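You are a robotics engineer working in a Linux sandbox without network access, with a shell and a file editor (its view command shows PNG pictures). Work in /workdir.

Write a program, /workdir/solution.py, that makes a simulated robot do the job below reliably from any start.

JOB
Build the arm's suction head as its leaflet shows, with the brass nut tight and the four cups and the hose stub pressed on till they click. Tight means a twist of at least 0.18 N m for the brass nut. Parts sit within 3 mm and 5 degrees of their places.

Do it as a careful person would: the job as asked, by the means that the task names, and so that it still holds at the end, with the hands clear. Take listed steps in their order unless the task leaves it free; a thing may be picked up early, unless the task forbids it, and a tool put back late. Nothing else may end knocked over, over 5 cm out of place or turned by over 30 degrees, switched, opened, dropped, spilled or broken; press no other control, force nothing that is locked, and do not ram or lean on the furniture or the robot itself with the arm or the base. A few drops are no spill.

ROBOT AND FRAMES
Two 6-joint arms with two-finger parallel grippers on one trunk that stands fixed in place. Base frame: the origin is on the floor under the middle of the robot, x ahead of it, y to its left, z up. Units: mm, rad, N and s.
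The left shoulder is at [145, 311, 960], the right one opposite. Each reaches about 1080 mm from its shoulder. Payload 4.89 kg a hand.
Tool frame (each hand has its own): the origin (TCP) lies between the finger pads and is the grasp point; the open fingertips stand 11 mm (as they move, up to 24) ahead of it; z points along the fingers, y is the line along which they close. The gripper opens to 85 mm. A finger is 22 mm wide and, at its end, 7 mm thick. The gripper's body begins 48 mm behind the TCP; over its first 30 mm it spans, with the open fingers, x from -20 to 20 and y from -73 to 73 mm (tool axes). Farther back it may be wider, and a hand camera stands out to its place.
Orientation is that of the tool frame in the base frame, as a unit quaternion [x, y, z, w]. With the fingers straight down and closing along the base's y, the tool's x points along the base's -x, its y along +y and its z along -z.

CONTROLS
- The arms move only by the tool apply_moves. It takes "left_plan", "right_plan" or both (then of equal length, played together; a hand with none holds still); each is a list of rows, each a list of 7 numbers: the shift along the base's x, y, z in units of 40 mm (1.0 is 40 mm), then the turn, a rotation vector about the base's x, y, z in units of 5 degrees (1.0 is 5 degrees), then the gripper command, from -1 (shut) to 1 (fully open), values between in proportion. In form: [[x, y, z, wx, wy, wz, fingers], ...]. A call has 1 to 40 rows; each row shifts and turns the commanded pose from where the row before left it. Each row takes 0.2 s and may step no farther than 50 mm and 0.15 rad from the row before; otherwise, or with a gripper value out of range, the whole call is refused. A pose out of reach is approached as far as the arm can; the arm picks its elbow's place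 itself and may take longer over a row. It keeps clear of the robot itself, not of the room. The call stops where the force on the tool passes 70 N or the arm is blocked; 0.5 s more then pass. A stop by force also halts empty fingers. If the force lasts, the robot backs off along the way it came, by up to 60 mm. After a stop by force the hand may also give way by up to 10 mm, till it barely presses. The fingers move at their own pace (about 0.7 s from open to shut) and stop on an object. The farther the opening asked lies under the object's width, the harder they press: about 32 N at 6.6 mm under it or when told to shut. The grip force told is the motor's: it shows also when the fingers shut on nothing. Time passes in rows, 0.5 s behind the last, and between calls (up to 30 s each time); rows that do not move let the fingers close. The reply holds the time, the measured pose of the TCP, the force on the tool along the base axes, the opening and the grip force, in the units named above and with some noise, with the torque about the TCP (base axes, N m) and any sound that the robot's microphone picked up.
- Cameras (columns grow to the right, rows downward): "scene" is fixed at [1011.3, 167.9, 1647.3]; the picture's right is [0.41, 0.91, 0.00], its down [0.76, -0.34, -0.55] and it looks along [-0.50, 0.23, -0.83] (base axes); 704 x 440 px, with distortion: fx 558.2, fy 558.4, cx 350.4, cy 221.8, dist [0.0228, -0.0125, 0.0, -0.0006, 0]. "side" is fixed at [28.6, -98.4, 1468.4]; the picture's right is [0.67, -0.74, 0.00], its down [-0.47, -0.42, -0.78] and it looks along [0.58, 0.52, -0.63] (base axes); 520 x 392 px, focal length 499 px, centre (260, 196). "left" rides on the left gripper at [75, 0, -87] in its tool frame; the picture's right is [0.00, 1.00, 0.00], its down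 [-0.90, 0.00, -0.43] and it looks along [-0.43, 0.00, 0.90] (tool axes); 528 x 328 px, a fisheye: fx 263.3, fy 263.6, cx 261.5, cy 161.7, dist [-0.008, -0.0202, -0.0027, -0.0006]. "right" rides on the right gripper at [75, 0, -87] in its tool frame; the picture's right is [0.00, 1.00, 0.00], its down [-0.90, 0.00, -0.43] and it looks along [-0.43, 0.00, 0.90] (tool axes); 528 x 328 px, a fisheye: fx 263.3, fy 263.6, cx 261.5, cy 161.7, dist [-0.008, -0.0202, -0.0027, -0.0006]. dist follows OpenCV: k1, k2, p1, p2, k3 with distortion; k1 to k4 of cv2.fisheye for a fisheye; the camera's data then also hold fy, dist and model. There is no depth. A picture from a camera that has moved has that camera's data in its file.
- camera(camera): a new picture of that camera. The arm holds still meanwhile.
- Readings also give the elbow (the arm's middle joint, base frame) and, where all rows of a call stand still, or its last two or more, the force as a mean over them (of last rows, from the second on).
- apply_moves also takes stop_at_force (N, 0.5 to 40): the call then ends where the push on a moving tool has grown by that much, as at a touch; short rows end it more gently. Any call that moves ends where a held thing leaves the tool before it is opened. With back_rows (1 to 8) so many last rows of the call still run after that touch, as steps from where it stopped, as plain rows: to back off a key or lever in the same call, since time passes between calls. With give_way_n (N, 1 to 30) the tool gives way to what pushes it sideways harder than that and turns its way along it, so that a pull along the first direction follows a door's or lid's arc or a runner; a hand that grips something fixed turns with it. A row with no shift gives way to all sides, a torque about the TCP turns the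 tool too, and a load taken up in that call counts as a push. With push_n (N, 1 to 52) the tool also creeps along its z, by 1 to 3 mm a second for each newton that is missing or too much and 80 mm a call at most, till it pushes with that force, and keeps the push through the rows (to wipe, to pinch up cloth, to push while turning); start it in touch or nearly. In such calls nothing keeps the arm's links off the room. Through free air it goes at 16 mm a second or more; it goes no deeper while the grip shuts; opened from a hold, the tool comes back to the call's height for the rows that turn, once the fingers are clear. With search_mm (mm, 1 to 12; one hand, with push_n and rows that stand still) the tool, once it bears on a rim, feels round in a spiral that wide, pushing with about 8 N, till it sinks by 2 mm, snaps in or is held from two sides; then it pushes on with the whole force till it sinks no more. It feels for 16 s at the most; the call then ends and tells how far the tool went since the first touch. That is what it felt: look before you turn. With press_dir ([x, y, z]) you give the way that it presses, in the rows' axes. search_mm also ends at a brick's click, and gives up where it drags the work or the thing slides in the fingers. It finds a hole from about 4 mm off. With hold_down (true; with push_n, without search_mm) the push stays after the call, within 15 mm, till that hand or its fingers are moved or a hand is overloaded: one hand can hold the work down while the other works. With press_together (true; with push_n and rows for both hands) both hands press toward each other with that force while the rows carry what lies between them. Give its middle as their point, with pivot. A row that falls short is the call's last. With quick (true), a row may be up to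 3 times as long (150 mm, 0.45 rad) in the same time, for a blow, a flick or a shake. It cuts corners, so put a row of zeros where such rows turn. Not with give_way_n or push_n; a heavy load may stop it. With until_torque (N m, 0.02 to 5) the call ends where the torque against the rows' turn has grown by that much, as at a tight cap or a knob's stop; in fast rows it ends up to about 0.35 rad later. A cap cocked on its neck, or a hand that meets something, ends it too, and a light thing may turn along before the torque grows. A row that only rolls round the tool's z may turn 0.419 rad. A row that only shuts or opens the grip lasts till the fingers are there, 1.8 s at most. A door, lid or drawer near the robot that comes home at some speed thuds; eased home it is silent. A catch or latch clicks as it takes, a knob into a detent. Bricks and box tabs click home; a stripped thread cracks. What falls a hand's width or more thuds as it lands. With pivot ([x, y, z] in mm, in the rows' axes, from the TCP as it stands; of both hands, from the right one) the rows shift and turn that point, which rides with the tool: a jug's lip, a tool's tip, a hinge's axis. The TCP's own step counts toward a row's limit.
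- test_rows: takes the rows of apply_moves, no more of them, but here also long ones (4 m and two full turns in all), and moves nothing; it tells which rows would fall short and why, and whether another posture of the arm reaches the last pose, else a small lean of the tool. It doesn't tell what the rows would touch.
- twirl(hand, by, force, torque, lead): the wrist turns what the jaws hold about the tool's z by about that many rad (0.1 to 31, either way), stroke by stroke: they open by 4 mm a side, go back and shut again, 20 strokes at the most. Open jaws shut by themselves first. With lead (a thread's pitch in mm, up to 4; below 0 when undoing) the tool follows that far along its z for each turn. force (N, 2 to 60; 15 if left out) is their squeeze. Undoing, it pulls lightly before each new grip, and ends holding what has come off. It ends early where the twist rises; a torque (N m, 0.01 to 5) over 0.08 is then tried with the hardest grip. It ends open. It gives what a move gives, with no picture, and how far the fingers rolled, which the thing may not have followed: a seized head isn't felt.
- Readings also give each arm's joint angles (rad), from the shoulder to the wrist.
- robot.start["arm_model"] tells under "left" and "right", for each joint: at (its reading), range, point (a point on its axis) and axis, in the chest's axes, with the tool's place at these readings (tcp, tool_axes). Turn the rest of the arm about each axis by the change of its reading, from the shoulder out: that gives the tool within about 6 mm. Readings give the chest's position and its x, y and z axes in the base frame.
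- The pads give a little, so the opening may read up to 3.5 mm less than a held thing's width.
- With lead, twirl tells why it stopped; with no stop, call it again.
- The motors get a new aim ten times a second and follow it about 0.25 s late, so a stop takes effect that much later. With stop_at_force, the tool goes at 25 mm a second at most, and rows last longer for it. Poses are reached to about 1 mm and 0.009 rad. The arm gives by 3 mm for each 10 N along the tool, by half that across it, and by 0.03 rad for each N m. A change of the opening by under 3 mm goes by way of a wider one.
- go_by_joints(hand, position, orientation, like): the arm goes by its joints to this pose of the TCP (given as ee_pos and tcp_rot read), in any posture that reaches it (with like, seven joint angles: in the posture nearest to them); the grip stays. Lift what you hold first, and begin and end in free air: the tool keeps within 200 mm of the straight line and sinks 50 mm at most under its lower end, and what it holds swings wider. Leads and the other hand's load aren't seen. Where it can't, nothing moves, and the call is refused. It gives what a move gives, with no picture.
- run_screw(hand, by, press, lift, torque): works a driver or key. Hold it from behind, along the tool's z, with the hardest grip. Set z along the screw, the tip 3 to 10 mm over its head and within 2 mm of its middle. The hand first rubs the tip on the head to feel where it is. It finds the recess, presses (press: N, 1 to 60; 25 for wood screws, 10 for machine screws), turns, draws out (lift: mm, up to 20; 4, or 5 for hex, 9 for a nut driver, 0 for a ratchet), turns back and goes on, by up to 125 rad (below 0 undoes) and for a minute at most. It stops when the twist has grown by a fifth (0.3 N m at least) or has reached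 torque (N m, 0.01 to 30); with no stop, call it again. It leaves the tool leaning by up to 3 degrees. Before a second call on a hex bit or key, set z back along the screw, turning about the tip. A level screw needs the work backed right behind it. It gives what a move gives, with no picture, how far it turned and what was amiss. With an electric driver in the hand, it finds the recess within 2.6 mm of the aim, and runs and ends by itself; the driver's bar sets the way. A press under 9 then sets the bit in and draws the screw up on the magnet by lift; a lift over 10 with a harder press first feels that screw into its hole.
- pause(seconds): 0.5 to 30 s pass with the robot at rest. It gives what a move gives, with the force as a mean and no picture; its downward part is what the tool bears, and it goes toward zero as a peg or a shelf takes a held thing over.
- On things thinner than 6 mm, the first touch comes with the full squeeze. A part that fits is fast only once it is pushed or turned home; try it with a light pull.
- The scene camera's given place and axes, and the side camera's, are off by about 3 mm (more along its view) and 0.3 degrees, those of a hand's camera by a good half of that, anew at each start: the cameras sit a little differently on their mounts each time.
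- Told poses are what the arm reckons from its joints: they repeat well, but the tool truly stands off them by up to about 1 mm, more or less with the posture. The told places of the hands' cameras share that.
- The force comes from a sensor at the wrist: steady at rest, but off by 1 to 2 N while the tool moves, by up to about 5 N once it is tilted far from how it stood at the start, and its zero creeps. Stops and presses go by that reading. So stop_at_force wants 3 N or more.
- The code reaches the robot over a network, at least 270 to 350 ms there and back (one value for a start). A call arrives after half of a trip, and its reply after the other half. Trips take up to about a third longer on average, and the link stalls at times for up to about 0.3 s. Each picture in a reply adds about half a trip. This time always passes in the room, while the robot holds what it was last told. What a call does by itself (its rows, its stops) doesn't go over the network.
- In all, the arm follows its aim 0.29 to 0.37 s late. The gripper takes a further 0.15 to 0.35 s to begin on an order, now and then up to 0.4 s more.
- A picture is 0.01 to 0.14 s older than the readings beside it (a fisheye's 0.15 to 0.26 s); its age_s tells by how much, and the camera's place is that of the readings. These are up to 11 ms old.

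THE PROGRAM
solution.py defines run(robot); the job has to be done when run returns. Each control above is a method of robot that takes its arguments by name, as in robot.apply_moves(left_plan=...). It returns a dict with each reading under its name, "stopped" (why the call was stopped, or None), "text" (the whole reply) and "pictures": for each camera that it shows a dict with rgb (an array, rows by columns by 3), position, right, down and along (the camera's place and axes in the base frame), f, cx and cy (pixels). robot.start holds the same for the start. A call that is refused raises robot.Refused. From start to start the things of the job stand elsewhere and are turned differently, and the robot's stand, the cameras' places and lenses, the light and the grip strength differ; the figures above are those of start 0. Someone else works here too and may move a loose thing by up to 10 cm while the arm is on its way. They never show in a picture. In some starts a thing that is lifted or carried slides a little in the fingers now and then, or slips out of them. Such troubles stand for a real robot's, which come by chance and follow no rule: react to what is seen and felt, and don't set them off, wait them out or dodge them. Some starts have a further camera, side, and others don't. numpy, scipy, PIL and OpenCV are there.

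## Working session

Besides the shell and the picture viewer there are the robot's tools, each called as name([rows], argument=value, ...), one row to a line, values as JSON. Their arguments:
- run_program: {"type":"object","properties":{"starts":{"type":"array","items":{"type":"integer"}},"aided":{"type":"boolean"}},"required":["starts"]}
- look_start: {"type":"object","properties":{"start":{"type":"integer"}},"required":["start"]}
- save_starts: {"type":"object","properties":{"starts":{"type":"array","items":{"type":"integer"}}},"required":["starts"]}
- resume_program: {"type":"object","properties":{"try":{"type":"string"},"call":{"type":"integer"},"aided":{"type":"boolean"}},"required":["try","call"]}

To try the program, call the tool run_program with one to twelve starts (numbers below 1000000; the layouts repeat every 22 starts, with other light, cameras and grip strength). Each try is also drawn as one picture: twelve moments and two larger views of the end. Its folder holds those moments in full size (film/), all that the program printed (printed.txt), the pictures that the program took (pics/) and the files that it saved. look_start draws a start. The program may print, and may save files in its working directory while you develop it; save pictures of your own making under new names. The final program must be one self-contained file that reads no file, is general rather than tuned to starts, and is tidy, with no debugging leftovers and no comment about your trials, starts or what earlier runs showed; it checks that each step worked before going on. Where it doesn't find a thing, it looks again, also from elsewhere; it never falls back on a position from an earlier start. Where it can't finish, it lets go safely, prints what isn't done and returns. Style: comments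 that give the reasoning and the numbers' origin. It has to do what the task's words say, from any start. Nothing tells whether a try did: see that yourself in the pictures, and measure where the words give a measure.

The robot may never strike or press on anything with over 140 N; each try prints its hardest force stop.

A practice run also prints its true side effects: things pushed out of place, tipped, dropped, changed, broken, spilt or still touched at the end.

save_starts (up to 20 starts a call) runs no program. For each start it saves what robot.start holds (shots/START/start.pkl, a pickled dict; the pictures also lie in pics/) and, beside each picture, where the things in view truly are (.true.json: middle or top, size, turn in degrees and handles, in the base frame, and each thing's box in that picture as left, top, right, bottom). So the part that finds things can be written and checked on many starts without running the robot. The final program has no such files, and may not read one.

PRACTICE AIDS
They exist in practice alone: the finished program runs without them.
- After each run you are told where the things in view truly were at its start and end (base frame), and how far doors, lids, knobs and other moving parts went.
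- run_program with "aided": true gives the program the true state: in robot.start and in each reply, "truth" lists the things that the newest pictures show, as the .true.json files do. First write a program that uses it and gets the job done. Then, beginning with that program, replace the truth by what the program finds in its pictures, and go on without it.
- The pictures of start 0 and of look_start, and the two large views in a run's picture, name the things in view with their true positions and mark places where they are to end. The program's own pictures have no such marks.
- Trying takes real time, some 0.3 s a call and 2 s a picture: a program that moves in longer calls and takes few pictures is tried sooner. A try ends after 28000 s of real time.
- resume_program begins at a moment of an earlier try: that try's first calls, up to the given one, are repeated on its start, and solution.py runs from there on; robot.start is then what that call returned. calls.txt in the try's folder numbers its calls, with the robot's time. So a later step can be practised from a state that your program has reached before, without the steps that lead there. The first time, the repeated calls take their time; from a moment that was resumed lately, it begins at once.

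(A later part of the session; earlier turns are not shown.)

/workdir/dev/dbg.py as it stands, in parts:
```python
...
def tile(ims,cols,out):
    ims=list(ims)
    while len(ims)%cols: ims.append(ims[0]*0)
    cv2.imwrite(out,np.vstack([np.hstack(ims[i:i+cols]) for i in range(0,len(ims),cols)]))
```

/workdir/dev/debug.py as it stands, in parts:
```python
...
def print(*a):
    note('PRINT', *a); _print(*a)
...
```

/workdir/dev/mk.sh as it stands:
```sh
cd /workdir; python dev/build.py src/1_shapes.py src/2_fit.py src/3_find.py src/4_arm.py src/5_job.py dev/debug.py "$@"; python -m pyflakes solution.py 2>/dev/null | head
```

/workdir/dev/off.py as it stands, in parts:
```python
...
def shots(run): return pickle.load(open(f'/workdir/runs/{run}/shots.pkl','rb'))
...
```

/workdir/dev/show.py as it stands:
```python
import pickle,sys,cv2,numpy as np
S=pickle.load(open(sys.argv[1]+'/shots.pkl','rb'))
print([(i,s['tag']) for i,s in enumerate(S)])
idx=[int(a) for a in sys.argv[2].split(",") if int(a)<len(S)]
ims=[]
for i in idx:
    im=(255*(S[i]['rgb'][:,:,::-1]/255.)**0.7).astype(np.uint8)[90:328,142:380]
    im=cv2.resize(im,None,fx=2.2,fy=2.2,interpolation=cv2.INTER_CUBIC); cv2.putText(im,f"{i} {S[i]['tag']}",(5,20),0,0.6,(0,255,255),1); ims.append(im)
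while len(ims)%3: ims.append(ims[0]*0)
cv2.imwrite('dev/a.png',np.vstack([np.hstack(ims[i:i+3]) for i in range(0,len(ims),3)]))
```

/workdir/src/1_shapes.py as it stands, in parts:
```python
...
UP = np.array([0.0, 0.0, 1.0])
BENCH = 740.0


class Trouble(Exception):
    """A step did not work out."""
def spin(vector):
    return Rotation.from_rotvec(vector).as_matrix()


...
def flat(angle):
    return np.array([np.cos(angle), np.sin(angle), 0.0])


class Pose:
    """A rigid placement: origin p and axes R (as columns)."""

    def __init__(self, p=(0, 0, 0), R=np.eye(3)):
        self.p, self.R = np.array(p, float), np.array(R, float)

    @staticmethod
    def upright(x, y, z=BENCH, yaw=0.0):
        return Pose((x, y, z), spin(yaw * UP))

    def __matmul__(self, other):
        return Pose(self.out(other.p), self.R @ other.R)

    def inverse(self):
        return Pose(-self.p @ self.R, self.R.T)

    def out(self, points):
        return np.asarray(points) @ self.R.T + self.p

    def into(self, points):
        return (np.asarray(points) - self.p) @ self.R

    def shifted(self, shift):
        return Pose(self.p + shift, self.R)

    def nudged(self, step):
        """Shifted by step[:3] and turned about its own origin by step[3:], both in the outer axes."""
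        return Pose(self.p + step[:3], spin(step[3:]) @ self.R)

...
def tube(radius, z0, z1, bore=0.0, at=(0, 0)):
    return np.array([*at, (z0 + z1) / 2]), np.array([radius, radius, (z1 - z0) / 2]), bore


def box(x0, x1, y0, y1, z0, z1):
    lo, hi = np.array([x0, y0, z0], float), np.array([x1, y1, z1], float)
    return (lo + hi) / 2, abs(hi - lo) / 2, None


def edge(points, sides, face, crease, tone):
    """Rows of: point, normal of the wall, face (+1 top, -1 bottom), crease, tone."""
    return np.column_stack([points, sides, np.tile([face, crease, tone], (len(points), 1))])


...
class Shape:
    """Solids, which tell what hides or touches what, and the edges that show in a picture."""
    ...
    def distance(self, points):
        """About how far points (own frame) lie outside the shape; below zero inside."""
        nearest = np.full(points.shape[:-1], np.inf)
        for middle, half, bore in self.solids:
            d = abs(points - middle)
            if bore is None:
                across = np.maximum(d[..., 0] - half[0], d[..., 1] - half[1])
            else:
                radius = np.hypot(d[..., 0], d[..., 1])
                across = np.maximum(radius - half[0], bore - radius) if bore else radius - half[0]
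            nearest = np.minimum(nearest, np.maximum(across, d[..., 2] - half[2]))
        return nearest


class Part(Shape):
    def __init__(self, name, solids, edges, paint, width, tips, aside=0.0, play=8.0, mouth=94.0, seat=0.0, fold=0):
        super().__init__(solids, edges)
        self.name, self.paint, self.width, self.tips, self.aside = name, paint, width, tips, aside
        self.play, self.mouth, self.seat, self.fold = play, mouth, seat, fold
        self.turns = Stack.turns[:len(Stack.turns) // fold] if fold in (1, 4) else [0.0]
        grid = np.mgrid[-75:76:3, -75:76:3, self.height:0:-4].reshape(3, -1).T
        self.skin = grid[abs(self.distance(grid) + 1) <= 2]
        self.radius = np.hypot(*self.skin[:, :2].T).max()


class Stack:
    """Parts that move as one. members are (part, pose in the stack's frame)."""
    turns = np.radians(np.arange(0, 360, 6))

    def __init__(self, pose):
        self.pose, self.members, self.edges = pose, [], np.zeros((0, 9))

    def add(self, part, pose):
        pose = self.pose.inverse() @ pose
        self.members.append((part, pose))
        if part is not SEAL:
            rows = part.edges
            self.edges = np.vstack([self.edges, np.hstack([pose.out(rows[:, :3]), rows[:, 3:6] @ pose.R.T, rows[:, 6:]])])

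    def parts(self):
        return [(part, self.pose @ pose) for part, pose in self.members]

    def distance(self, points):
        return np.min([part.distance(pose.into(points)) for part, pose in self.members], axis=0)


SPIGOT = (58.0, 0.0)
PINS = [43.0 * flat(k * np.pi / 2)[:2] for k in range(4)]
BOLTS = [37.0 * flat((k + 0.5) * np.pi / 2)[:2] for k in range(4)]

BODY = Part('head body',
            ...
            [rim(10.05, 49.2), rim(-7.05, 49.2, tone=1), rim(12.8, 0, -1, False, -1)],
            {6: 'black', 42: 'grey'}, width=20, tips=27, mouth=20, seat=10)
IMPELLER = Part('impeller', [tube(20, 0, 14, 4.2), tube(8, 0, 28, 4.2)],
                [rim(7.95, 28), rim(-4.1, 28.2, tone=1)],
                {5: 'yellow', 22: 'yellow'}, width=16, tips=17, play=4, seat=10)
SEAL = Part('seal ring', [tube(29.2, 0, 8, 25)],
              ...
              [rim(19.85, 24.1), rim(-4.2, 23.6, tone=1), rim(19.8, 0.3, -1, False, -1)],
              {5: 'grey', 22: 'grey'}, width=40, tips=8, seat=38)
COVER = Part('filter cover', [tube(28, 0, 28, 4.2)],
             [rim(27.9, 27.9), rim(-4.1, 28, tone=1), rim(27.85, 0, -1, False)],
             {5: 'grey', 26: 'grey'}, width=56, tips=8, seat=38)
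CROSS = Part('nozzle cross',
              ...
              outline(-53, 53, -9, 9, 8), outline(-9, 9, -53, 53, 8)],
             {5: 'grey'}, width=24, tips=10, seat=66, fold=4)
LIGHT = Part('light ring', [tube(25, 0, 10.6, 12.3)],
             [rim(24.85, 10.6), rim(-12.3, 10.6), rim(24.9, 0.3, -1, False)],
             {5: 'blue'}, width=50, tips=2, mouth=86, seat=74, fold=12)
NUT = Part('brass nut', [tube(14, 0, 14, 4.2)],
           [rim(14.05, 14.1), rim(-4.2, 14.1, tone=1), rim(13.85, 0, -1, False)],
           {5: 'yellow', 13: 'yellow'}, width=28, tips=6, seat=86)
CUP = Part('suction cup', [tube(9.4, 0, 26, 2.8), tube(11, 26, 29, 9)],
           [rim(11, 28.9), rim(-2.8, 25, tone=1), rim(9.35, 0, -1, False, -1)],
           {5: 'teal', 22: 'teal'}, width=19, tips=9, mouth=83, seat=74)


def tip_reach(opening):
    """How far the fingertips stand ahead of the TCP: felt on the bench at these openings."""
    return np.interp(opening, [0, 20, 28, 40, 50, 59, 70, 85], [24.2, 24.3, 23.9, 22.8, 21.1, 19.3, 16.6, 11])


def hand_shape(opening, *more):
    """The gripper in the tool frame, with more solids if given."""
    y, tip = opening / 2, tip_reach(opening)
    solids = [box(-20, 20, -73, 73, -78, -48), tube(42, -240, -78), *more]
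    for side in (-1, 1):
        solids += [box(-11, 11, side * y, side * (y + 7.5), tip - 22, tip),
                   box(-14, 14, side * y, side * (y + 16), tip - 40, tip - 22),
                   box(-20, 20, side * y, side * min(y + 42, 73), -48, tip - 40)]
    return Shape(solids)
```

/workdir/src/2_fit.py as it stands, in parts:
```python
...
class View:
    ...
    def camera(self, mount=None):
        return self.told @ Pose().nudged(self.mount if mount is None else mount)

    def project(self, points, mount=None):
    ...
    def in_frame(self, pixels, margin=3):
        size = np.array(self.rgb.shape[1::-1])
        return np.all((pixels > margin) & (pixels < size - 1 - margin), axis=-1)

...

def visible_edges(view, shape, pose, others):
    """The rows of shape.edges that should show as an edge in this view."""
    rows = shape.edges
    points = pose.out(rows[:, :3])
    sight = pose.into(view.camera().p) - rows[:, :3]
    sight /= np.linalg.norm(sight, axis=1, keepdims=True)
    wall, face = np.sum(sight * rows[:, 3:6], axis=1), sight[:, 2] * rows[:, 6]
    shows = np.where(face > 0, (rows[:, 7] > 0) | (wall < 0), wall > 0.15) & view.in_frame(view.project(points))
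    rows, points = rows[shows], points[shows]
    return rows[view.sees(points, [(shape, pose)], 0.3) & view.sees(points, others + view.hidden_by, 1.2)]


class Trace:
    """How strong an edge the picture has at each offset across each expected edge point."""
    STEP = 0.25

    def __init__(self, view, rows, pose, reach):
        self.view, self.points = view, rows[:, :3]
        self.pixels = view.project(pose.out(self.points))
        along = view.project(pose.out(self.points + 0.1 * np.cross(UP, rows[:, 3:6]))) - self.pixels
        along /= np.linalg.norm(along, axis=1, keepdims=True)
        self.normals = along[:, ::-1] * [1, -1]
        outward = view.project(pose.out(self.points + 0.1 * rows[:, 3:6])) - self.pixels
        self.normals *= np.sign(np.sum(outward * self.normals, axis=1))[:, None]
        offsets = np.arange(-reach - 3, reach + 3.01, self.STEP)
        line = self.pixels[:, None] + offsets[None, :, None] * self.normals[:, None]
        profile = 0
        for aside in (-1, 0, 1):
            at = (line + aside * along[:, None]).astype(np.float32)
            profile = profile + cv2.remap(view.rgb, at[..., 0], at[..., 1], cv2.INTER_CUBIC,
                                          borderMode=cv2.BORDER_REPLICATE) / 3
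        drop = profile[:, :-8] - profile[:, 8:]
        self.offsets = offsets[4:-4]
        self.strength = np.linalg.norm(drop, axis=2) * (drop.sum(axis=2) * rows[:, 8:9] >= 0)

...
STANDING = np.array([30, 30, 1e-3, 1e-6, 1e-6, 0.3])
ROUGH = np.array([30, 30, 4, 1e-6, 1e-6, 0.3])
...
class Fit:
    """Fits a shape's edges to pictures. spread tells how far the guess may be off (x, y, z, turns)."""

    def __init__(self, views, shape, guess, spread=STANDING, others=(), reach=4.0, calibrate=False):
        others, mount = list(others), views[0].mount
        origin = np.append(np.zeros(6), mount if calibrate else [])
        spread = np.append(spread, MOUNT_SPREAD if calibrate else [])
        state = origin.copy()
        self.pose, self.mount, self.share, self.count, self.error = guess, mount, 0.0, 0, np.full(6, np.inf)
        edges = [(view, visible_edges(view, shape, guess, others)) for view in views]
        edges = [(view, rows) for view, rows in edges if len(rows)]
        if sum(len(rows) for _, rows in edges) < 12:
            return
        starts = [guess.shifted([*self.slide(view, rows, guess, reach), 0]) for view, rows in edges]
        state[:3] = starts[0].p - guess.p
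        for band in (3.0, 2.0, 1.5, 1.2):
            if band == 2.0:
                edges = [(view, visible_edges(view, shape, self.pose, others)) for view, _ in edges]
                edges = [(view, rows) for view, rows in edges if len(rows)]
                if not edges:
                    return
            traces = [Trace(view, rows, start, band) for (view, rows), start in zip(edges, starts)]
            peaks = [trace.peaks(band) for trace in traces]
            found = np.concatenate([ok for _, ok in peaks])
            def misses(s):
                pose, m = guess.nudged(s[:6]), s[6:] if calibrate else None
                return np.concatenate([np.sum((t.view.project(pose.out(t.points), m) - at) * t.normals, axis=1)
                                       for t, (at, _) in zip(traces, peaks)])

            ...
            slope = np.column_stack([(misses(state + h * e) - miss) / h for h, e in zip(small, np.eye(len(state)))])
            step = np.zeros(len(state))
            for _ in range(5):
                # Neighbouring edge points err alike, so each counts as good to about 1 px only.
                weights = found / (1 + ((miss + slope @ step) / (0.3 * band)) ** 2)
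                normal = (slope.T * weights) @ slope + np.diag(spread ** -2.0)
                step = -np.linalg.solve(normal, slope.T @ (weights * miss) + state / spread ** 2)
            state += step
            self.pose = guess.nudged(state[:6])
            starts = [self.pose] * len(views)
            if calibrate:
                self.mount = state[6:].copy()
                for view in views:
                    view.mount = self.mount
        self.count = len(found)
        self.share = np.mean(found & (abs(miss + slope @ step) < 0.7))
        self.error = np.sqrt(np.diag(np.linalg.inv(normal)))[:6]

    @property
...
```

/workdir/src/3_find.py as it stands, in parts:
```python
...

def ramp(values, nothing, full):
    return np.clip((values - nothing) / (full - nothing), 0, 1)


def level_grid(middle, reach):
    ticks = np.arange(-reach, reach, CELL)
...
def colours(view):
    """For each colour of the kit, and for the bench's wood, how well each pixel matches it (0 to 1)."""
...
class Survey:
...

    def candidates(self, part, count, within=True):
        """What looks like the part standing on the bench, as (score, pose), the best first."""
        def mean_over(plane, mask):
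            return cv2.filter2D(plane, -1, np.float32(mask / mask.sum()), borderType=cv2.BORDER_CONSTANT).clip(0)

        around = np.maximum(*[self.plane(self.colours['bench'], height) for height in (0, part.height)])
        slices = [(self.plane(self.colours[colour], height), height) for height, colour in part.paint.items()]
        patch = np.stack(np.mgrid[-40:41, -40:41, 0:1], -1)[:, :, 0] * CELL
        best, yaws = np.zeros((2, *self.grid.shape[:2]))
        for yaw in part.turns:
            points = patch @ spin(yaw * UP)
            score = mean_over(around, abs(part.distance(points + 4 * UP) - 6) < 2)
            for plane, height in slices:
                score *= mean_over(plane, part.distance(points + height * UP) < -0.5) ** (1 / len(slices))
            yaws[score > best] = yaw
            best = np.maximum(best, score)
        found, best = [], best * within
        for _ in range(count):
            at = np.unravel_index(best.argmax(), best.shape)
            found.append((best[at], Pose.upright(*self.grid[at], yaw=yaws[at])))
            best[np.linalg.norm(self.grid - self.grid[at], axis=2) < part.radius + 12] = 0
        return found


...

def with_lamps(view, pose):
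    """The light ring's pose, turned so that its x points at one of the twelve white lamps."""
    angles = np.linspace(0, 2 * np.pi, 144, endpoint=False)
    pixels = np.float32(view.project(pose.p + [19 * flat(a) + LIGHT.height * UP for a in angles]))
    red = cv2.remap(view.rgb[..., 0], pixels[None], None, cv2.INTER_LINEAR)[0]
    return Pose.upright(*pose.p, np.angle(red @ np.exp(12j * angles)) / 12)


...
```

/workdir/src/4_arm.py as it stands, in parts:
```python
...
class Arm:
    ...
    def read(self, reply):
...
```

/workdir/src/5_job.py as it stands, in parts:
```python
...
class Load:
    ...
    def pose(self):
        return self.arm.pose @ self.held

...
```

```bash
cd /workdir && sed -n 372,425p runs/025_start4/log.txt | cut -c1-220; grep -n "SLID" runs/02[45]*/log.txt | cut -c1-170
```

```text
#226 shot 65 right 
    head [ 695.61 -112.25  740.  ] yaw -132.5 tilt 0.0 share 0.75/303
    placed [ 727.4  -141.32  814.26] yaw -132.5 tilt 0.2 share 0.93/71 [ 0.09 -0.01  0.26]
    ===== suction cup
    plan suction cup right 0.0 room 15.0 distance 813.13
#227 t=441 r n=9  p=[639.1, 150.4, 877.1] y=142 F=[-0.4, -0.3, 0.2] T=0.0 w=35.2 
#228 shot 66 right 
    seen suction cup 1.0 [641.16 147.68 740.  ] yaw 0.0 tilt 0.0 share 0.97/70
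#229 t=443 r n=4  p=[640.5, 146.4, 803.2] y=142 F=[-0.7, 0.4, 0.4] T=0.01 w=35.2 
#230 shot 67 right 
    close [641.44 147.16 740.  ] yaw 0.0 tilt 0.0 share 0.93/70
#231 t=446 r n=4 {'stop_at_force': 5} p=[641.5, 147.0, 772.7] y=142 F=[-0.6, 0.7, 0.1] T=0.0 w=35.2 
#232 t=448 r n=2  p=[641.4, 147.0, 772.6] y=142 F=[-0.8, 0.4, 0.3] T=0.01 w=20.0 
#233 shot 68 right 
    gripped [641.96 147.63 740.  ] yaw 0.0 tilt 0.0 share 0.81/59
    room 7.63
#234 t=453 r n=16  p=[723.6, -80.4, 884.4] y=-132 F=[-1.0, 0.9, 0.0] T=0.0 w=20.0 
#235 shot 69 right ['suction cup [719.0, -85.0, 849.0] -148.0']
    head [ 695.24 -111.93  740.  ] yaw -132.5 tilt 0.0 share 0.70/348
#236 t=456 r n=3  p=[724.1, -79.9, 873.8] y=-132 F=[-3.7, -0.2, 18.6] T=-0.01 w=20.0 
#237 shot 70 right ['suction cup [720.0, -85.0, 838.0] -148.0']
    held [727.58 -77.61 841.24] yaw 85.1 tilt 0.2 share 0.22/55 [2.67 2.   0.  ]
    SLID [727.75 -77.56 838.72] yaw 85.2 tilt 2.6 share 0.35/54 [ 2.84  2.05 -2.52] [ 0.27 -0.36 -0.51]
    head [ 695.54 -111.65  740.  ] yaw -132.5 tilt 0.0 share 0.75/338
    shift [-0.37 -0.32 -0.  ] turn 0.0 tilt 0.33
#238 t=457 r n=1  p=[726.3, -80.4, 866.2] y=-132 F=[-2.5, -1.9, 32.4] T=0.03 w=19.6 
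#239 t=459 r n=4 {'stop_at_force': 6.0} p=[724.8, -81.2, 856.5] y=-132 F=[-0.7, 0.0, 0.0] T=-0.01 w=19.6 stopped in row 3 (right hand): the force on the tool changed by as much as was asked
    gap 9.94
#240 t=460 r n=2 {'stop_at_force': 6.0} p=[724.6, -80.8, 855.5] y=-132 F=[-0.2, -0.3, 0.7] T=-0.02 w=19.6 stopped in row 2 (right hand): the force on the tool changed by as much as was asked
    gap 8.94
#241 t=478 r n=3 {'push_n': 10, 'search_mm': 3} p=[726.5, -81.8, 854.3] y=-133 F=[-1.4, 3.5, 7.2] T=0.04 w=19.6 the right tool went since the first touch: [2.0, -1.2, -1.4]
#242 t=480 r n=2 {'stop_at_force': 6.0} p=[726.7, -82.4, 854.1] y=-132 F=[-0.8, 2.2, 1.3] T=0.01 w=19.6 stopped in row 2 (right hand): the force on the tool changed by as much as was asked
    gap 7.54
#243 t=481 r n=2 {'stop_at_force': 6.0} p=[726.8, -83.9, 854.1] y=-132 F=[0.3, 2.7, 1.5] T=0.01 w=19.6 stopped in row 2 (right hand): the force on the tool changed by as much as was asked
    gap 7.54
    PRINT Trying again: the suction cup sticks 8 mm above its seat.
#244 t=483 r n=4  p=[726.4, -84.0, 884.6] y=-132 F=[-0.7, 0.3, 0.0] T=-0.02 w=19.6 
    set down [696.  64. 740.] room 15.0
#245 t=485 r n=6  p=[695.2, 63.4, 884.6] y=-135 F=[-0.6, -0.2, 0.2] T=-0.01 w=19.6 
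#246 shot 71 right ['suction cup [698.0, 66.0, 861.0] -156.0']
    held [697.82  64.76 852.14] yaw 82.5 tilt 0.5 share 0.35/52 [2.24 1.06 0.  ]
    SLID [696.93  65.37 852.15] yaw 82.4 tilt 0.4 share 0.50/54 [1.35 1.67 0.01] [ 0.27 -0.36 -0.51]
#247 t=487 r n=2  p=[695.2, 63.4, 826.4] y=-135 F=[-0.9, -0.1, 0.8] T=0.01 w=19.6 
#248 t=490 r n=8 {'stop_at_force': 5} p=[695.1, 63.4, 780.3] y=-135 F=[-0.5, 0.4, 1.6] T=0.01 w=19.6 stopped in row 8 (right hand): the force on the tool changed by as much as was asked
    touched at [695.38285424  63.66199126 747.84281694]
    PRINT Trying another spot: the suction cup did not come down on bare bench.
#249 t=493 r n=6  p=[695.1, 63.5, 884.5] y=-135 F=[-0.5, 0.6, 0.0] T=-0.01 w=19.6 
    set down [648.  80. 740.] room 15.0
#250 t=495 r n=6  p=[648.0, 79.9, 830.5] y=-135 F=[-0.4, -0.1, 0.7] T=0.01 w=19.6 
#251 shot 72 right ['suction cup [650.0, 81.0, 808.0] -155.0']
    held [648.91  81.74 797.74] yaw 82.4 tilt 0.3 share 0.29/55 [0.65 1.8  0.  ]
    SLID [648.95  80.67 798.39] yaw 82.4 tilt 3.1 share 0.34/56 [0.7  0.73 0.65] [ 0.27 -0.36 -0.51]
#252 t=497 r n=1  p=[648.0, 79.8, 826.6] y=-135 F=[-0.3, -0.1, 0.6] T=0.02 w=19.6 
#253 t=500 r n=8 {'stop_at_force': 5} p=[648.0, 79.9, 779.0] y=-135 F=[-0.5, 0.1, 1.6] T=0.0 w=19.6 stopped in row 8 (right hand): the force on the tool changed by as much as was asked
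runs/024_start1/log.txt:326:    SLID [ 688.5  -237.62  848.41] yaw -97.8 tilt 1.3 share 0.89/91 [-0.06  1.76 -3.18] [ 0.37 -0.12 -0.49]
runs/024_start1/log.txt:334:    SLID [ 691.23 -243.52  811.9 ] yaw -97.2 tilt 2.4 share 0.36/91 [ 0.32 -3.   -3.64] [ 0.37 -0.12 -0.49]
runs/024_start3/log.txt:417:    SLID [ 800.68 -239.76  847.68] yaw -44.9 tilt 2.0 share 0.82/90 [ 0.49  0.19 -3.54] [ 0.44 -0.07 -0.68]
runs/024_start3/log.txt:425:    SLID [ 802.68 -241.62  813.92] yaw -37.6 tilt 4.6 share 0.39/85 [ 1.72 -1.53 -0.95] [ 0.44 -0.07 -0.68]
runs/025_start13/log.txt:20:    SLID [589.83  71.79 801.04] yaw -52.2 tilt 1.3 share 0.89/82 [-1.96 -0.73  2.79] [ 0.84 -1.47 -2.92]
runs/025_start13/log.txt:64:    SLID [702.49 -56.09 796.62] yaw 75.0 tilt 0.1 share 0.45/56 [-0.17 -0.63 -1.74] [-0.23  0.06  0.77]
runs/025_start15/log.txt:59:    SLID [679.57 -80.33 797.65] yaw 59.9 tilt 0.8 share 0.52/60 [-0.57 -0.67 -0.68] [-0.11 -0.09 -0.23]
runs/025_start15/log.txt:115:    SLID [680.33 -81.31 788.5 ] yaw 97.3 tilt 2.6 share 0.50/40 [ 0.79 -1.2  -9.3 ] [-0.45 -0.12  0.44]
runs/025_start15/log.txt:308:    SLID [679.86 -79.2  799.26] yaw 0.1 tilt 0.2 share 0.81/98 [-0.46  0.55  1.86] [ 1.07  0.39 -2.14]
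runs/025_start18/log.txt:196:    SLID [727.05 -37.84 843.02] yaw -10.3 tilt 1.0 share 0.60/110 [ 0.28  0.68 -0.39] [ 0.3   0.14 -0.84]
runs/025_start4/log.txt:394:    SLID [727.75 -77.56 838.72] yaw 85.2 tilt 2.6 share 0.35/54 [ 2.84  2.05 -2.52] [ 0.27 -0.36 -0.51]
runs/025_start4/log.txt:413:    SLID [696.93  65.37 852.15] yaw 82.4 tilt 0.4 share 0.50/54 [1.35 1.67 0.01] [ 0.27 -0.36 -0.51]
runs/025_start4/log.txt:423:    SLID [648.95  80.67 798.39] yaw 82.4 tilt 3.1 share 0.34/56 [0.7  0.73 0.65] [ 0.27 -0.36 -0.51]
runs/025_start5/log.txt:43:    SLID [558.66  63.05 841.95] yaw 90.0 tilt 4.6 share 0.36/67 [-0.38 -1.42 -9.48] [ 0.42 -0.44 -0.4 ]
runs/025_start5/log.txt:160:    SLID [553.74  72.27 849.68] yaw -89.8 tilt 3.2 share 0.78/36 [ 1.27  0.39 -2.27] [-0.64  0.42 -1.81]
runs/025_start6/log.txt:191:    SLID [ 681.41 -192.83  847.16] yaw -44.7 tilt 2.7 share 0.76/38 [ 2.07 -0.58 -4.98] [ 0.05 -0.29 -0.41]
runs/025_start9/log.txt:42:    SLID [648.56 110.05 851.34] yaw 60.0 tilt 1.9 share 0.33/57 [ 0.9  -1.26 -0.67] [-0.12  0.13  0.27]
```

```bash
cd /workdir && python dev/show.py runs/025_start4 67,68,69,70,71,72 >/dev/null; python - <<'E'
import pickle
S=pickle.load(open('/workdir/runs/025_start4/shots.pkl','rb'))
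for i in (68,69,70,71,72):
    print(i,[o for o in S[i]['truth'] if o['name']=='suction cup' and o['centre'][2]>760 or i==68 and o['name']=='suction cup' and abs(o['centre'][1]-147)<5])
E
```

```text
68 [{'name': 'suction cup', 'centre': [727.0, -142.0, 828.0], 'size': [21.0, 21.0, 29.0], 'yaw': 21.0, 'tilt': 0, 'foot_top_z': [814.0, 843.0]}, {'name': 'suction cup', 'centre': [666.0, -144.0, 828.0], 'size': [21.0, 21.0, 29.0], 'yaw': -30.0, 'tilt': 0, 'foot_top_z': [814.0, 843.0]}, {'name': 'suction cup', 'centre': [641.0, 147.0, 755.0], 'size': [21.0, 21.0, 29.0], 'yaw': 136.0, 'tilt': 1, 'foot_top_z': [740.0, 769.0]}]
69 [{'name': 'suction cup', 'centre': [727.0, -142.0, 828.0], 'size': [21.0, 21.0, 29.0], 'yaw': 21.0, 'tilt': 0, 'foot_top_z': [814.0, 843.0]}, {'name': 'suction cup', 'centre': [666.0, -144.0, 828.0], 'size': [21.0, 21.0, 29.0], 'yaw': -30.0, 'tilt': 0, 'foot_top_z': [814.0, 843.0]}, {'name': 'suction cup', 'centre': [719.0, -85.0, 849.0], 'size': [21.0, 21.0, 29.0], 'yaw': -148.0, 'tilt': 11, 'foot_top_z': [832.0, 865.0]}]
70 [{'name': 'suction cup', 'centre': [727.0, -142.0, 828.0], 'size': [21.0, 21.0, 29.0], 'yaw': 21.0, 'tilt': 0, 'foot_top_z': [814.0, 843.0]}, {'name': 'suction cup', 'centre': [666.0, -144.0, 828.0], 'size': [21.0, 21.0, 29.0], 'yaw': -30.0, 'tilt': 0, 'foot_top_z': [814.0, 843.0]}, {'name': 'suction cup', 'centre': [720.0, -85.0, 838.0], 'size': [21.0, 21.0, 29.0], 'yaw': -148.0, 'tilt': 11, 'foot_top_z': [822.0, 855.0]}]
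71 [{'name': 'suction cup', 'centre': [733.0, -134.0, 828.0], 'size': [21.0, 21.0, 29.0], 'yaw': 16.0, 'tilt': 0, 'foot_top_z': [814.0, 843.0]}, {'name': 'suction cup', 'centre': [672.0, -132.0, 828.0], 'size': [21.0, 21.0, 29.0], 'yaw': -35.0, 'tilt': 0, 'foot_top_z': [814.0, 843.0]}, {'name': 'suction cup', 'centre': [698.0, 66.0, 861.0], 'size': [21.0, 21.0, 29.0], 'yaw': -156.0, 'tilt': 45, 'foot_top_z': [842.0, 880.0]}]
72 [{'name': 'suction cup', 'centre': [733.0, -134.0, 828.0], 'size': [21.0, 21.0, 29.0], 'yaw': 16.0, 'tilt': 0, 'foot_top_z': [814.0, 843.0]}, {'name': 'suction cup', 'centre': [672.0, -132.0, 828.0], 'size': [21.0, 21.0, 29.0], 'yaw': -35.0, 'tilt': 0, 'foot_top_z': [814.0, 843.0]}, {'name': 'suction cup', 'centre': [650.0, 81.0, 808.0], 'size': [21.0, 21.0, 29.0], 'yaw': -155.0, 'tilt': 44, 'foot_top_z': [789.0, 827.0]}]
```

View /workdir/dev/a.png

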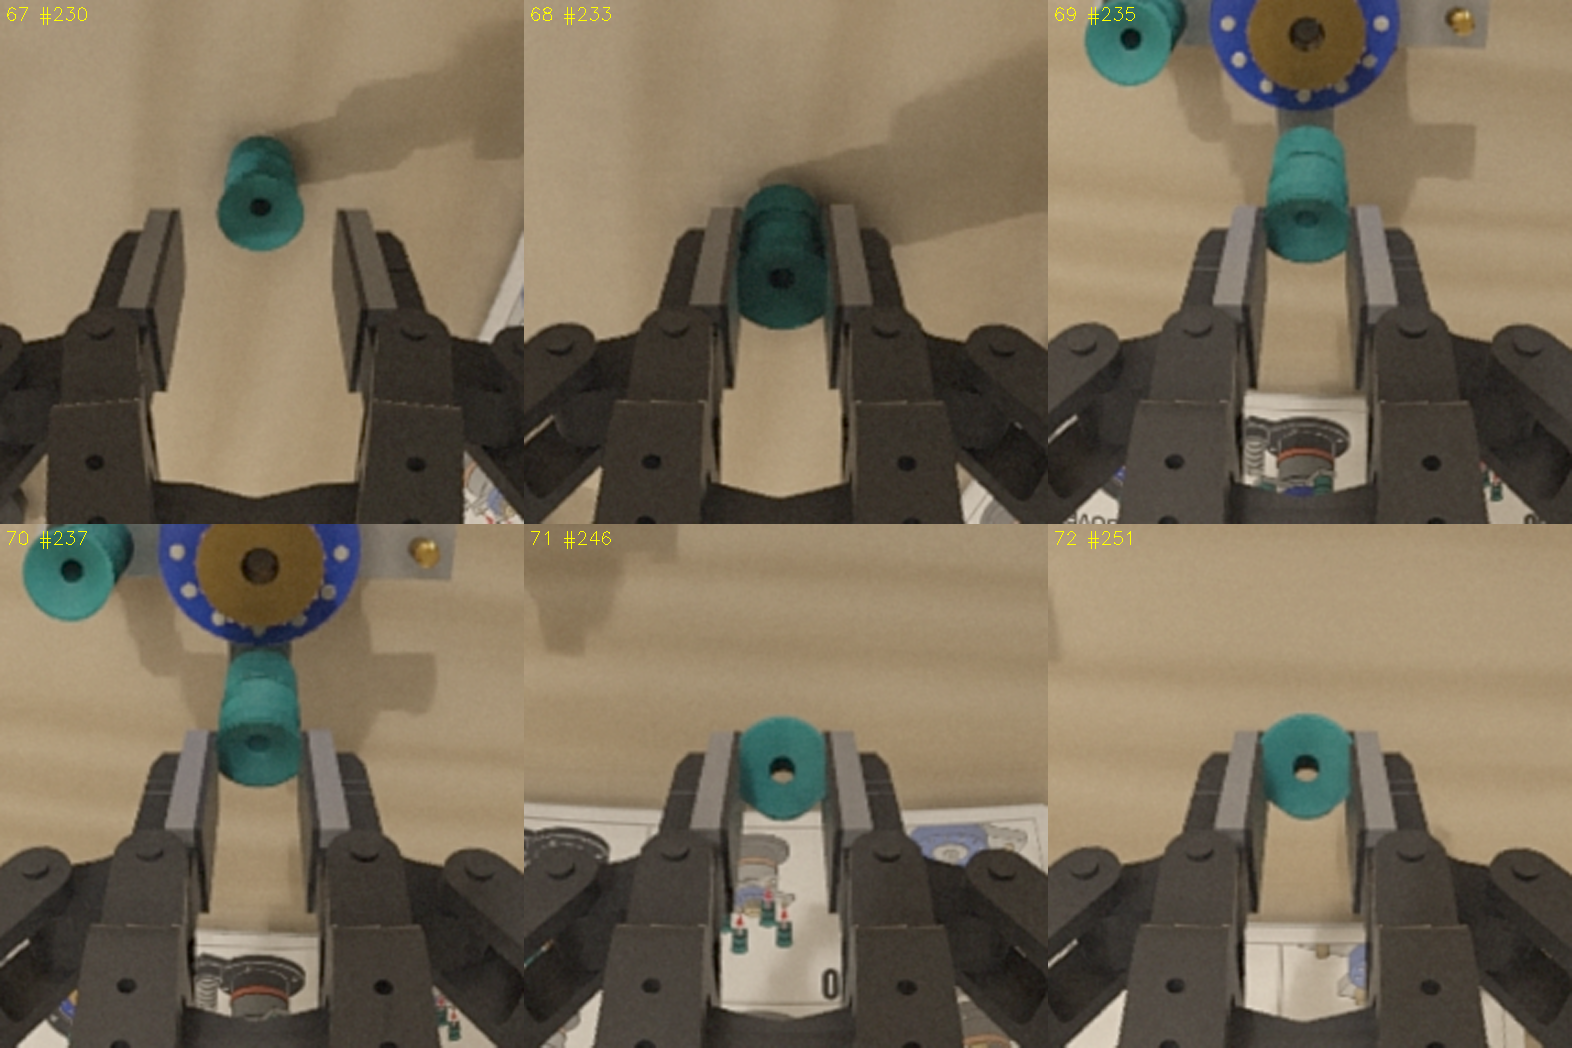

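```bash
cd /workdir && sed -n 128,146p runs/025_start18/log.txt | cut -c1-200; sed -n 80,92p runs/025_start18/calls.txt | cut -c1-250; python - <<'E'
import pickle
for run,name in (('025_start3','hose stub'),('025_start8','pleated filter'),('025_start4','suction cup'),('024_start12','nozzle cross'),('025_start18','brass nut')):
    S=pickle.load(open(f'/workdir/runs/{run}/shots.pkl','rb')); last=None
    print(run,len(S))
    seen={}
    for i,s in enumerate(S):
        for o in s['truth']:
            if o['name']==name and o['centre'][2]<765: seen.setdefault((tuple(o['centre']),o['tilt'],o['yaw']),[]).append(i)
    for k,v in seen.items():
        if k[1]>5 or name!='suction cup': print('  ',k,v[:14])
E
```

```text
#78 t=137 l n=2  p=[713.9, -12.9, 799.5] y=-145 F=[-0.3, -3.0, 0.4] T=-0.13 w=12.0 
#79 t=139 l n=5  p=[714.0, -12.9, 876.5] y=-145 F=[-0.5, -3.6, 0.3] T=-0.18 w=12.0 
#80 t=140 l n=3  p=[713.9, -12.9, 876.4] y=-145 F=[-0.9, -3.6, 0.0] T=-0.16 w=12.0 
#81 shot 28 left 
    head [726.88 -38.67 740.  ] yaw -55.2 tilt 0.0 share 0.87/201
    placed [726.72 -38.6  772.58] yaw -55.2 tilt 0.3 share 0.98/106 [-0.16  0.07  2.58]
    ===== pleated filter
    plan pleated filter left 15.0 room 15.0 distance 941.31
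#82 t=143 l n=28  p=[737.0, -17.9, 876.5] y=-177 F=[-0.6, -1.5, 0.1] T=-0.05 w=56.4 
#83 shot 29 left 
    seen pleated filter 0.43 [ 849.72 -107.8   740.  ] yaw -0.0 tilt 0.0 share 0.16/99
    seen pleated filter 0.44 [ 798.01 -108.12  740.  ] yaw 0.0 tilt 0.0 share 0.33/96
    seen pleated filter 0.55 [756.6   50.02 740.  ] yaw 0.0 tilt 0.0 share 0.25/76
    seen pleated filter 0.37 [840.47  82.15 740.  ] yaw -0.0 tilt 0.0 share 0.25/115
#84 t=146 l n=9  p=[832.3, -19.8, 930.1] y=158 F=[-0.2, 1.0, -0.1] T=-0.01 w=56.4 
#85 shot 30 left 
    seen pleated filter 0.95 [877.1  -45.64 740.  ] yaw 0.0 tilt 0.0 share 0.93/111
    plan pleated filter left 15.0 room 14.91 distance 941.96
#86 t=148 l n=22  p=[836.0, -22.2, 929.7] y=174 F=[-0.1, -0.1, 0.3] T=0.0 w=56.4 
80 140.3 s apply_moves
81 140.6 s camera
82 142.8 s apply_moves
83 143.2 s camera
84 146.2 s apply_moves
85 146.6 s camera
86 148.4 s apply_moves
87 148.8 s camera
88 150.4 s apply_moves
89 150.7 s camera
90 153.9 s apply_moves
91 156.0 s apply_moves
92 156.4 s camera
025_start3 33
   ((884.0, -134.0, 764.0), 0, -24.0) [0, 1, 2, 3, 4, 5, 6, 7, 8, 9]
   ((910.0, -66.0, 752.0), 96, -50.0) [11, 12, 13, 14, 15, 16, 17, 18, 19, 20, 21, 22, 23, 24]
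025_start8 244
   ((657.0, -39.0, 752.0), 0, -87.0) [0, 1, 2, 3, 4, 5, 6, 7, 8, 9, 10, 11, 12, 13]
   ((657.0, -38.0, 752.0), 0, -86.0) [58]
   ((670.0, -173.0, 760.0), 90, 66.0) [59, 60, 61, 62, 63, 64, 65, 66, 67, 68, 69, 70, 71, 72]
025_start4 95
   ((644.0, 75.0, 750.0), 88, 141.0) [73, 74, 75, 76, 77, 78, 79, 80, 81, 82, 83, 84, 85, 86]
024_start12 61
   ((374.0, 614.0, 750.0), 0, -101.0) [0, 1, 2, 3, 4, 5, 6, 7, 8, 9, 10, 11, 12, 13]
025_start18 78
   ((919.0, -124.0, 747.0), 0, -65.0) [0, 1, 2, 3, 4, 5, 6, 7, 8, 9, 10, 11, 12, 13]
   ((920.0, -124.0, 747.0), 0, -65.0) [61]
   ((963.0, -149.0, 747.0), 180, -179.0) [62, 63, 64, 65, 66, 67, 68, 69, 70, 71, 72, 73, 74, 75]
```

```bash
cd /workdir && rm -rf src_v2 && cp -r src src_v2 && python - <<'E'
import re
p='src/1_shapes.py'; s=open(p).read()
s=s.replace('''            nearest = np.minimum(nearest, np.maximum(across, d[..., 2] - half[2]))
        return nearest


class Part(Shape):
    def __init__(self, name, solids, edges, paint, width, tips, aside=0.0, play=8.0, mouth=94.0, seat=0.0, fold=0):
        super().__init__(solids, edges)
        self.name, self.paint, self.width, self.tips, self.aside = name, paint, width, tips, aside
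        self.play, self.mouth, self.seat, self.fold = play, mouth, seat, fold
        self.turns = Stack.turns[:len(Stack.turns) // fold] if fold in (1, 4) else [0.0]
        grid = np.mgrid[-75:76:3, -75:76:3, self.height:0:-4].reshape(3, -1).T
        self.skin = grid[abs(self.distance(grid) + 1) <= 2]
        self.radius = np.hypot(*self.skin[:, :2].T).max()
''','''            nearest = np.minimum(nearest, np.maximum(across, d[..., 2] - half[2]))
        return nearest

    def lowest(self, pose):
        """The height of the shape's lowest point."""
        up = abs(pose.R[2])
        return min(pose.out(middle)[2] - (up @ half if bore is None else up[2] * half[2] + np.hypot(*up[:2]) * half[0])
                   for middle, half, bore in self.solids)


class Part(Shape):
    def __init__(self, name, solids, edges, paint, width, tips, aside=0.0, play=8.0, mouth=94.0, seat=0.0, fold=0,
                 falls=(), flanks=()):
        super().__init__(solids, edges)
        self.name, self.paint, self.width, self.tips, self.aside = name, paint, width, tips, aside
        self.play, self.mouth, self.seat, self.fold, self.flanks = play, mouth, seat, fold, flanks
        self.middle = self.height / 2 * UP
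        grid = np.mgrid[-75:76:3, -75:76:3, self.height:0:-4].reshape(3, -1).T
        self.skin = grid[abs(self.distance(grid) + 1) <= 2]
        self.radius = np.hypot(*self.skin[:, :2].T).max()
        self.tipping = np.arctan2(solids[0][1][1], self.height / 2)
        self.rests = [Rest(self, 0, width), *[Rest(self, *fall) for fall in falls]]
        self.upright = self.rests[0]


class Rest:
    """A way for a part to lie on the bench: tipped about its y by so many degrees, its middle over the origin.
    A tipped part is gripped across this width, at this height up its axis."""

    def __init__(self, part, tilt, width, hold=15.0):
        self.part, self.tilt, self.width, self.hold = part, np.radians(tilt), width, hold
        self.lying = 0 < tilt < 180
        R = spin([0, self.tilt, 0]) @ spin((tilt > 0 and part.fold == 4) * np.pi / 4 * UP)
        self.pose = Pose(-R @ part.middle, R)
        self.pose = self.pose.shifted(-part.lowest(self.pose) * UP)
        self.height = self.pose.out(part.skin)[:, 2].max()
        fold = 1 if self.lying else part.fold
        self.turns = TURNS[:len(TURNS) // fold] if fold in (1, 4) else [0.0]
        patch = np.stack(np.mgrid[-40:41, -40:41, 0:1], -1)[:, :, 0] * CELL
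        outside = np.min([part.distance(self.pose.into(patch + z * UP)) for z in np.arange(2, self.height, 2)], axis=0)
        self.around, self.slices = abs(outside - 6) < 2, []
        levels, names = np.array(list(part.paint)), np.array(list(part.paint.values()))
        for z in self.height * np.array([0.55, 0.85]) if self.lying else self.pose.out(np.outer(levels, UP))[:, 2]:
            points = self.pose.into(patch + z * UP)
            inside, colour = part.distance(points) < -0.5, names[abs(points[..., 2:] - levels).argmin(axis=2)]
            self.slices += [(z, name, inside & (colour == name)) for name in set(colour[inside])]
''')
s=s.replace('''    turns = np.radians(np.arange(0, 360, 6))

''','''    flanks = ()

''')
s=s.replace('''BENCH = 740.0
''','''BENCH = 740.0
CELL = 2.0
TURNS = np.radians(np.arange(0, 360, 6))
''')
s=s.replace("width=20, tips=27, mouth=20, seat=10)","width=20, tips=27, mouth=20, seat=10,\n            falls=[(95, 20, 33), (180, 26, 7)], flanks=[(10, 24, 48), (13, 1, 13)])")
s=s.replace("width=16, tips=17, play=4, seat=10)","width=16, tips=17, play=4, seat=10,\n                falls=[(90, 40), (131, 40, 8), (180, 40, 8)])")
s=s.replace("width=40, tips=8, seat=38)","width=40, tips=8, seat=38,\n              falls=[(90, 40)], flanks=[(19.8, 1, 23)])")
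s=s.replace("width=56, tips=8, seat=38)","width=56, tips=8, seat=38,\n             falls=[(90, 56), (180, 56)], flanks=[(27.9, 1, 27)])")
s=s.replace("seat=66, fold=4)","seat=66, fold=4, falls=[(180, 46, 8)])")
s=s.replace("seat=74, fold=12)","seat=74, fold=12,\n             falls=[(90, 50), (180, 50, 5)], flanks=[(24.9, 1, 10)])")
s=s.replace("width=28, tips=6, seat=86)","width=28, tips=6, seat=86,\n           falls=[(90, 28)], flanks=[(14, 1, 13)])")
s=s.replace("mouth=83, seat=74)","mouth=83, seat=74,\n           falls=[(88, 19), (180, 19, 10)], flanks=[(9.4, 1, 22)])")
s=s[:s.index('def hand_shape')]+'''def hand_shape(opening, *more):
    """The gripper in the tool frame, with more solids if given."""
    y, tip = opening / 2, tip_reach(opening)
    solids = [*PALM, *more]
    for side in (-1, 1):
        solids += [box(-11, 11, side * y, side * (y + 7.5), tip - 22, tip),
                   box(-14, 14, side * y, side * (y + 16), tip - 40, tip - 22),
                   box(-20, 20, side * y, side * min(y + 42, 73), -48, tip - 40)]
    return Shape(solids)
'''
s=s.replace('''

def tip_reach''','''
PALM = [box(-20, 20, -73, 73, -78, -48), tube(42, -240, -78)]
CAMERA_CASE = box(40, 100, -26, 26, -130, -70)


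def tip_reach''')
open(p,'w').write(s)

p='src/2_fit.py'; s=open(p).read()
s=s.replace('''def visible_edges(view, shape, pose, others):
    """The rows of shape.edges that should show as an edge in this view."""
    rows = shape.edges
    points = pose.out(rows[:, :3])
    sight = pose.into(view.camera().p) - rows[:, :3]
    sight /= np.linalg.norm(sight, axis=1, keepdims=True)
    wall, face = np.sum(sight * rows[:, 3:6], axis=1), sight[:, 2] * rows[:, 6]
    shows = np.where(face > 0, (rows[:, 7] > 0) | (wall < 0), wall > 0.15) & view.in_frame(view.project(points))
    rows, points = rows[shows], points[shows]
''','''def visible_edges(view, shape, pose, others):
    """The edge rows that should show in this view. A part on its side also shows the flanks of its round walls."""
    rows, eye = shape.edges, pose.into(view.camera().p)
    sight = eye - rows[:, :3]
    sight /= np.linalg.norm(sight, axis=1, keepdims=True)
    wall, face = np.sum(sight * rows[:, 3:6], axis=1), sight[:, 2] * rows[:, 6]
    rows = rows[np.where(face > 0, (rows[:, 7] > 0) | (wall < 0), wall > 0.15)]
    for radius, z0, z1 in shape.flanks if abs(pose.R[2, 2]) < 0.5 else ():
        for sense in (-1, 1):
            side = flat(np.arctan2(eye[1], eye[0]) + sense * np.arccos(min(radius / np.hypot(*eye[:2]), 1)))
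            points = radius * side + np.outer(np.arange(z0, z1, 1.5), UP)
            rows = np.vstack([rows, edge(points, np.tile(side, (len(points), 1)), 0, True, 0)])
    rows = rows[view.in_frame(view.project(pose.out(rows[:, :3])))]
    points = pose.out(rows[:, :3])
''')
s=s.replace('''        along = view.project(pose.out(self.points + 0.1 * np.cross(UP, rows[:, 3:6]))) - self.pixels
''','''        tangents = np.where(rows[:, 6:7], np.cross(UP, rows[:, 3:6]), UP)
        along = view.project(pose.out(self.points + 0.1 * tangents)) - self.pixels
''')
s=s.replace('''spread=STANDING, others=(), reach=4.0, calibrate=False):
''','''spread=STANDING, others=(), reach=4.0, axes=np.eye(3), calibrate=False):
''')
s=s.replace('''        starts = [guess.shifted([*self.slide(view, rows, guess, reach), 0]) for view, rows in edges]
        state[:3] = starts[0].p - guess.p
''','''        starts = [guess.shifted(self.slide(view, rows, guess, axes.T[:2] * np.c_[reach])) for view, rows in edges]
        state[:3] = (starts[0].p - guess.p) @ axes

        def placed(s):
            return guess.nudged(np.append(axes @ s[:3], axes @ s[3:6]))

''')
s=s.replace("pose, m = guess.nudged(s[:6]), s[6:] if calibrate else None","pose, m = placed(s), s[6:] if calibrate else None")
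s=s.replace("self.pose = guess.nudged(state[:6])","self.pose = placed(state)")
s=s[:s.index('    @staticmethod\n    def slide')]+'''    @staticmethod
    def slide(view, rows, guess, spans):
        """The shift, within these two vectors either way, at which the outline finds the most edge."""
        middle = guess.out(rows[:, :3].mean(axis=0))
        pixels = 100 * (view.project(middle + spans / 100) - view.project(middle))
        lengths = np.linalg.norm(pixels, axis=1)
        shares = np.stack(np.meshgrid(*[np.linspace(-1, 1, 2 * int(n / 0.7) + 3) for n in lengths]), -1).reshape(-1, 2)
        support = Trace(view, rows, guess, np.ceil(np.hypot(*lengths))).support(shares @ pixels)
        return shares[np.argmax(support * (1 - 0.05 * np.sum(shares ** 2, axis=1)))] @ spans
'''
s=s.replace(", self.error = guess, mount, 0.0, 0, np.full(6, np.inf)"," = guess, mount, 0.0, 0")
s=s.replace("        self.error = np.sqrt(np.diag(np.linalg.inv(normal)))[:6]\n","")
open(p,'w').write(s)
E
grep -n "np.c_" src/2_fit.py; python -c "
import numpy as np
print(np.eye(3).T[:2]*np.c_[4.0], np.eye(3).T[:2]*np.c_[(10,1),], np.c_[[10,1]].shape)
r=(10,1); print(np.c_[r].shape, np.reshape(r,(-1,1)).shape)"
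```

```text
130:        starts = [guess.shifted(self.slide(view, rows, guess, axes.T[:2] * np.c_[reach])) for view, rows in edges]
[[4. 0. 0.]
 [0. 4. 0.]] [[10.  0.  0.]
 [ 0.  1.  0.]] (2, 1)
(1, 2) (2, 1)
```

```bash
cd /workdir && python - <<'E'
p='src/2_fit.py'; s=open(p).read()
s=s.replace('''        starts = [guess.shifted(self.slide(view, rows, guess, axes.T[:2] * np.c_[reach])) for view, rows in edges]
''','''        spans = axes.T[:2] * np.reshape(reach, (-1, 1))
        starts = [guess.shifted(self.slide(view, rows, guess, spans)) for view, rows in edges]
''')
open(p,'w').write(s)

p='src/3_find.py'; s=open(p).read()
s=s.replace('''

CELL = 2.0
''','\n',1).replace('\n\n\n\ndef ramp','\n\ndef ramp')
a=s.index('    def candidates('); b=s.index('def with_lamps')
s=s[:a]+'''    def candidates(self, rest, count, within=True):
        """What looks like a part resting in this way on the bench, as (score, pose), the best first."""
        def mean_over(plane, mask, yaw):
            turned = cv2.warpAffine(np.float32(mask), cv2.getRotationMatrix2D((40, 40), np.degrees(yaw), 1), mask.shape)
            return cv2.filter2D(plane, -1, turned / turned.sum(), borderType=cv2.BORDER_CONSTANT).clip(0)

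        around = np.maximum(*[self.plane(self.colours['bench'], height) for height in (0, rest.height)])
        slices = [(self.plane(self.colours[colour], height), mask) for height, colour, mask in rest.slices]
        best, yaws = np.zeros((2, *self.grid.shape[:2]))
        for yaw in rest.turns:
            score = mean_over(around, rest.around, yaw)
            for plane, mask in slices:
                score *= mean_over(plane, mask, yaw) ** (1 / len(slices))
            yaws[score > best] = yaw
            best = np.maximum(best, score)
        found, best = [], best * within
        for _ in range(count):
            at = np.unravel_index(best.argmax(), best.shape)
            found.append((best[at], Pose.upright(*self.grid[at], yaw=yaws[at]) @ rest.pose))
            best[np.linalg.norm(self.grid - self.grid[at], axis=2) < rest.part.radius + 12] = 0
        return found


def turned(pose, turns, about=np.zeros(3)):
    """The pose turned by each of these angles round the vertical through a point of its own."""
    return [Pose(pose.out(about)) @ Pose.upright(0, 0, 0, turn) @ Pose(-pose.R @ about, pose.R) for turn in turns]


def locate(view, shape, guesses, others, reach):
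    """Fits a resting shape from the best of some guesses. Its height is left free, as a camera that sits a little
    off along its view sees everything too large or too small; it is then slid along the line of sight to where
    it rests."""
    fit = max((Fit([view], shape, guess, ROUGH, others, reach) for guess in guesses), key=lambda f: f.weight)
    fit = Fit([view], shape, fit.pose, ROUGH, others, reach=2)
    sight = fit.pose.out(shape.edges[:, :3].mean(axis=0)) - view.camera().p
    fit.pose = fit.pose.shifted(sight * (guesses[0].p[2] - fit.pose.p[2]) / sight[2])
    return fit


'''+s[b:]
open(p,'w').write(s)
E
python - <<'E'
import cv2,numpy as np
m=np.zeros((81,81),np.float32); m[60,40]=1  # +x by 20
t=cv2.warpAffine(m,cv2.getRotationMatrix2D((40,40),90,1),m.shape); print(np.unravel_index(t.argmax(),t.shape))
E
```

```text
(np.int64(40), np.int64(60))
```

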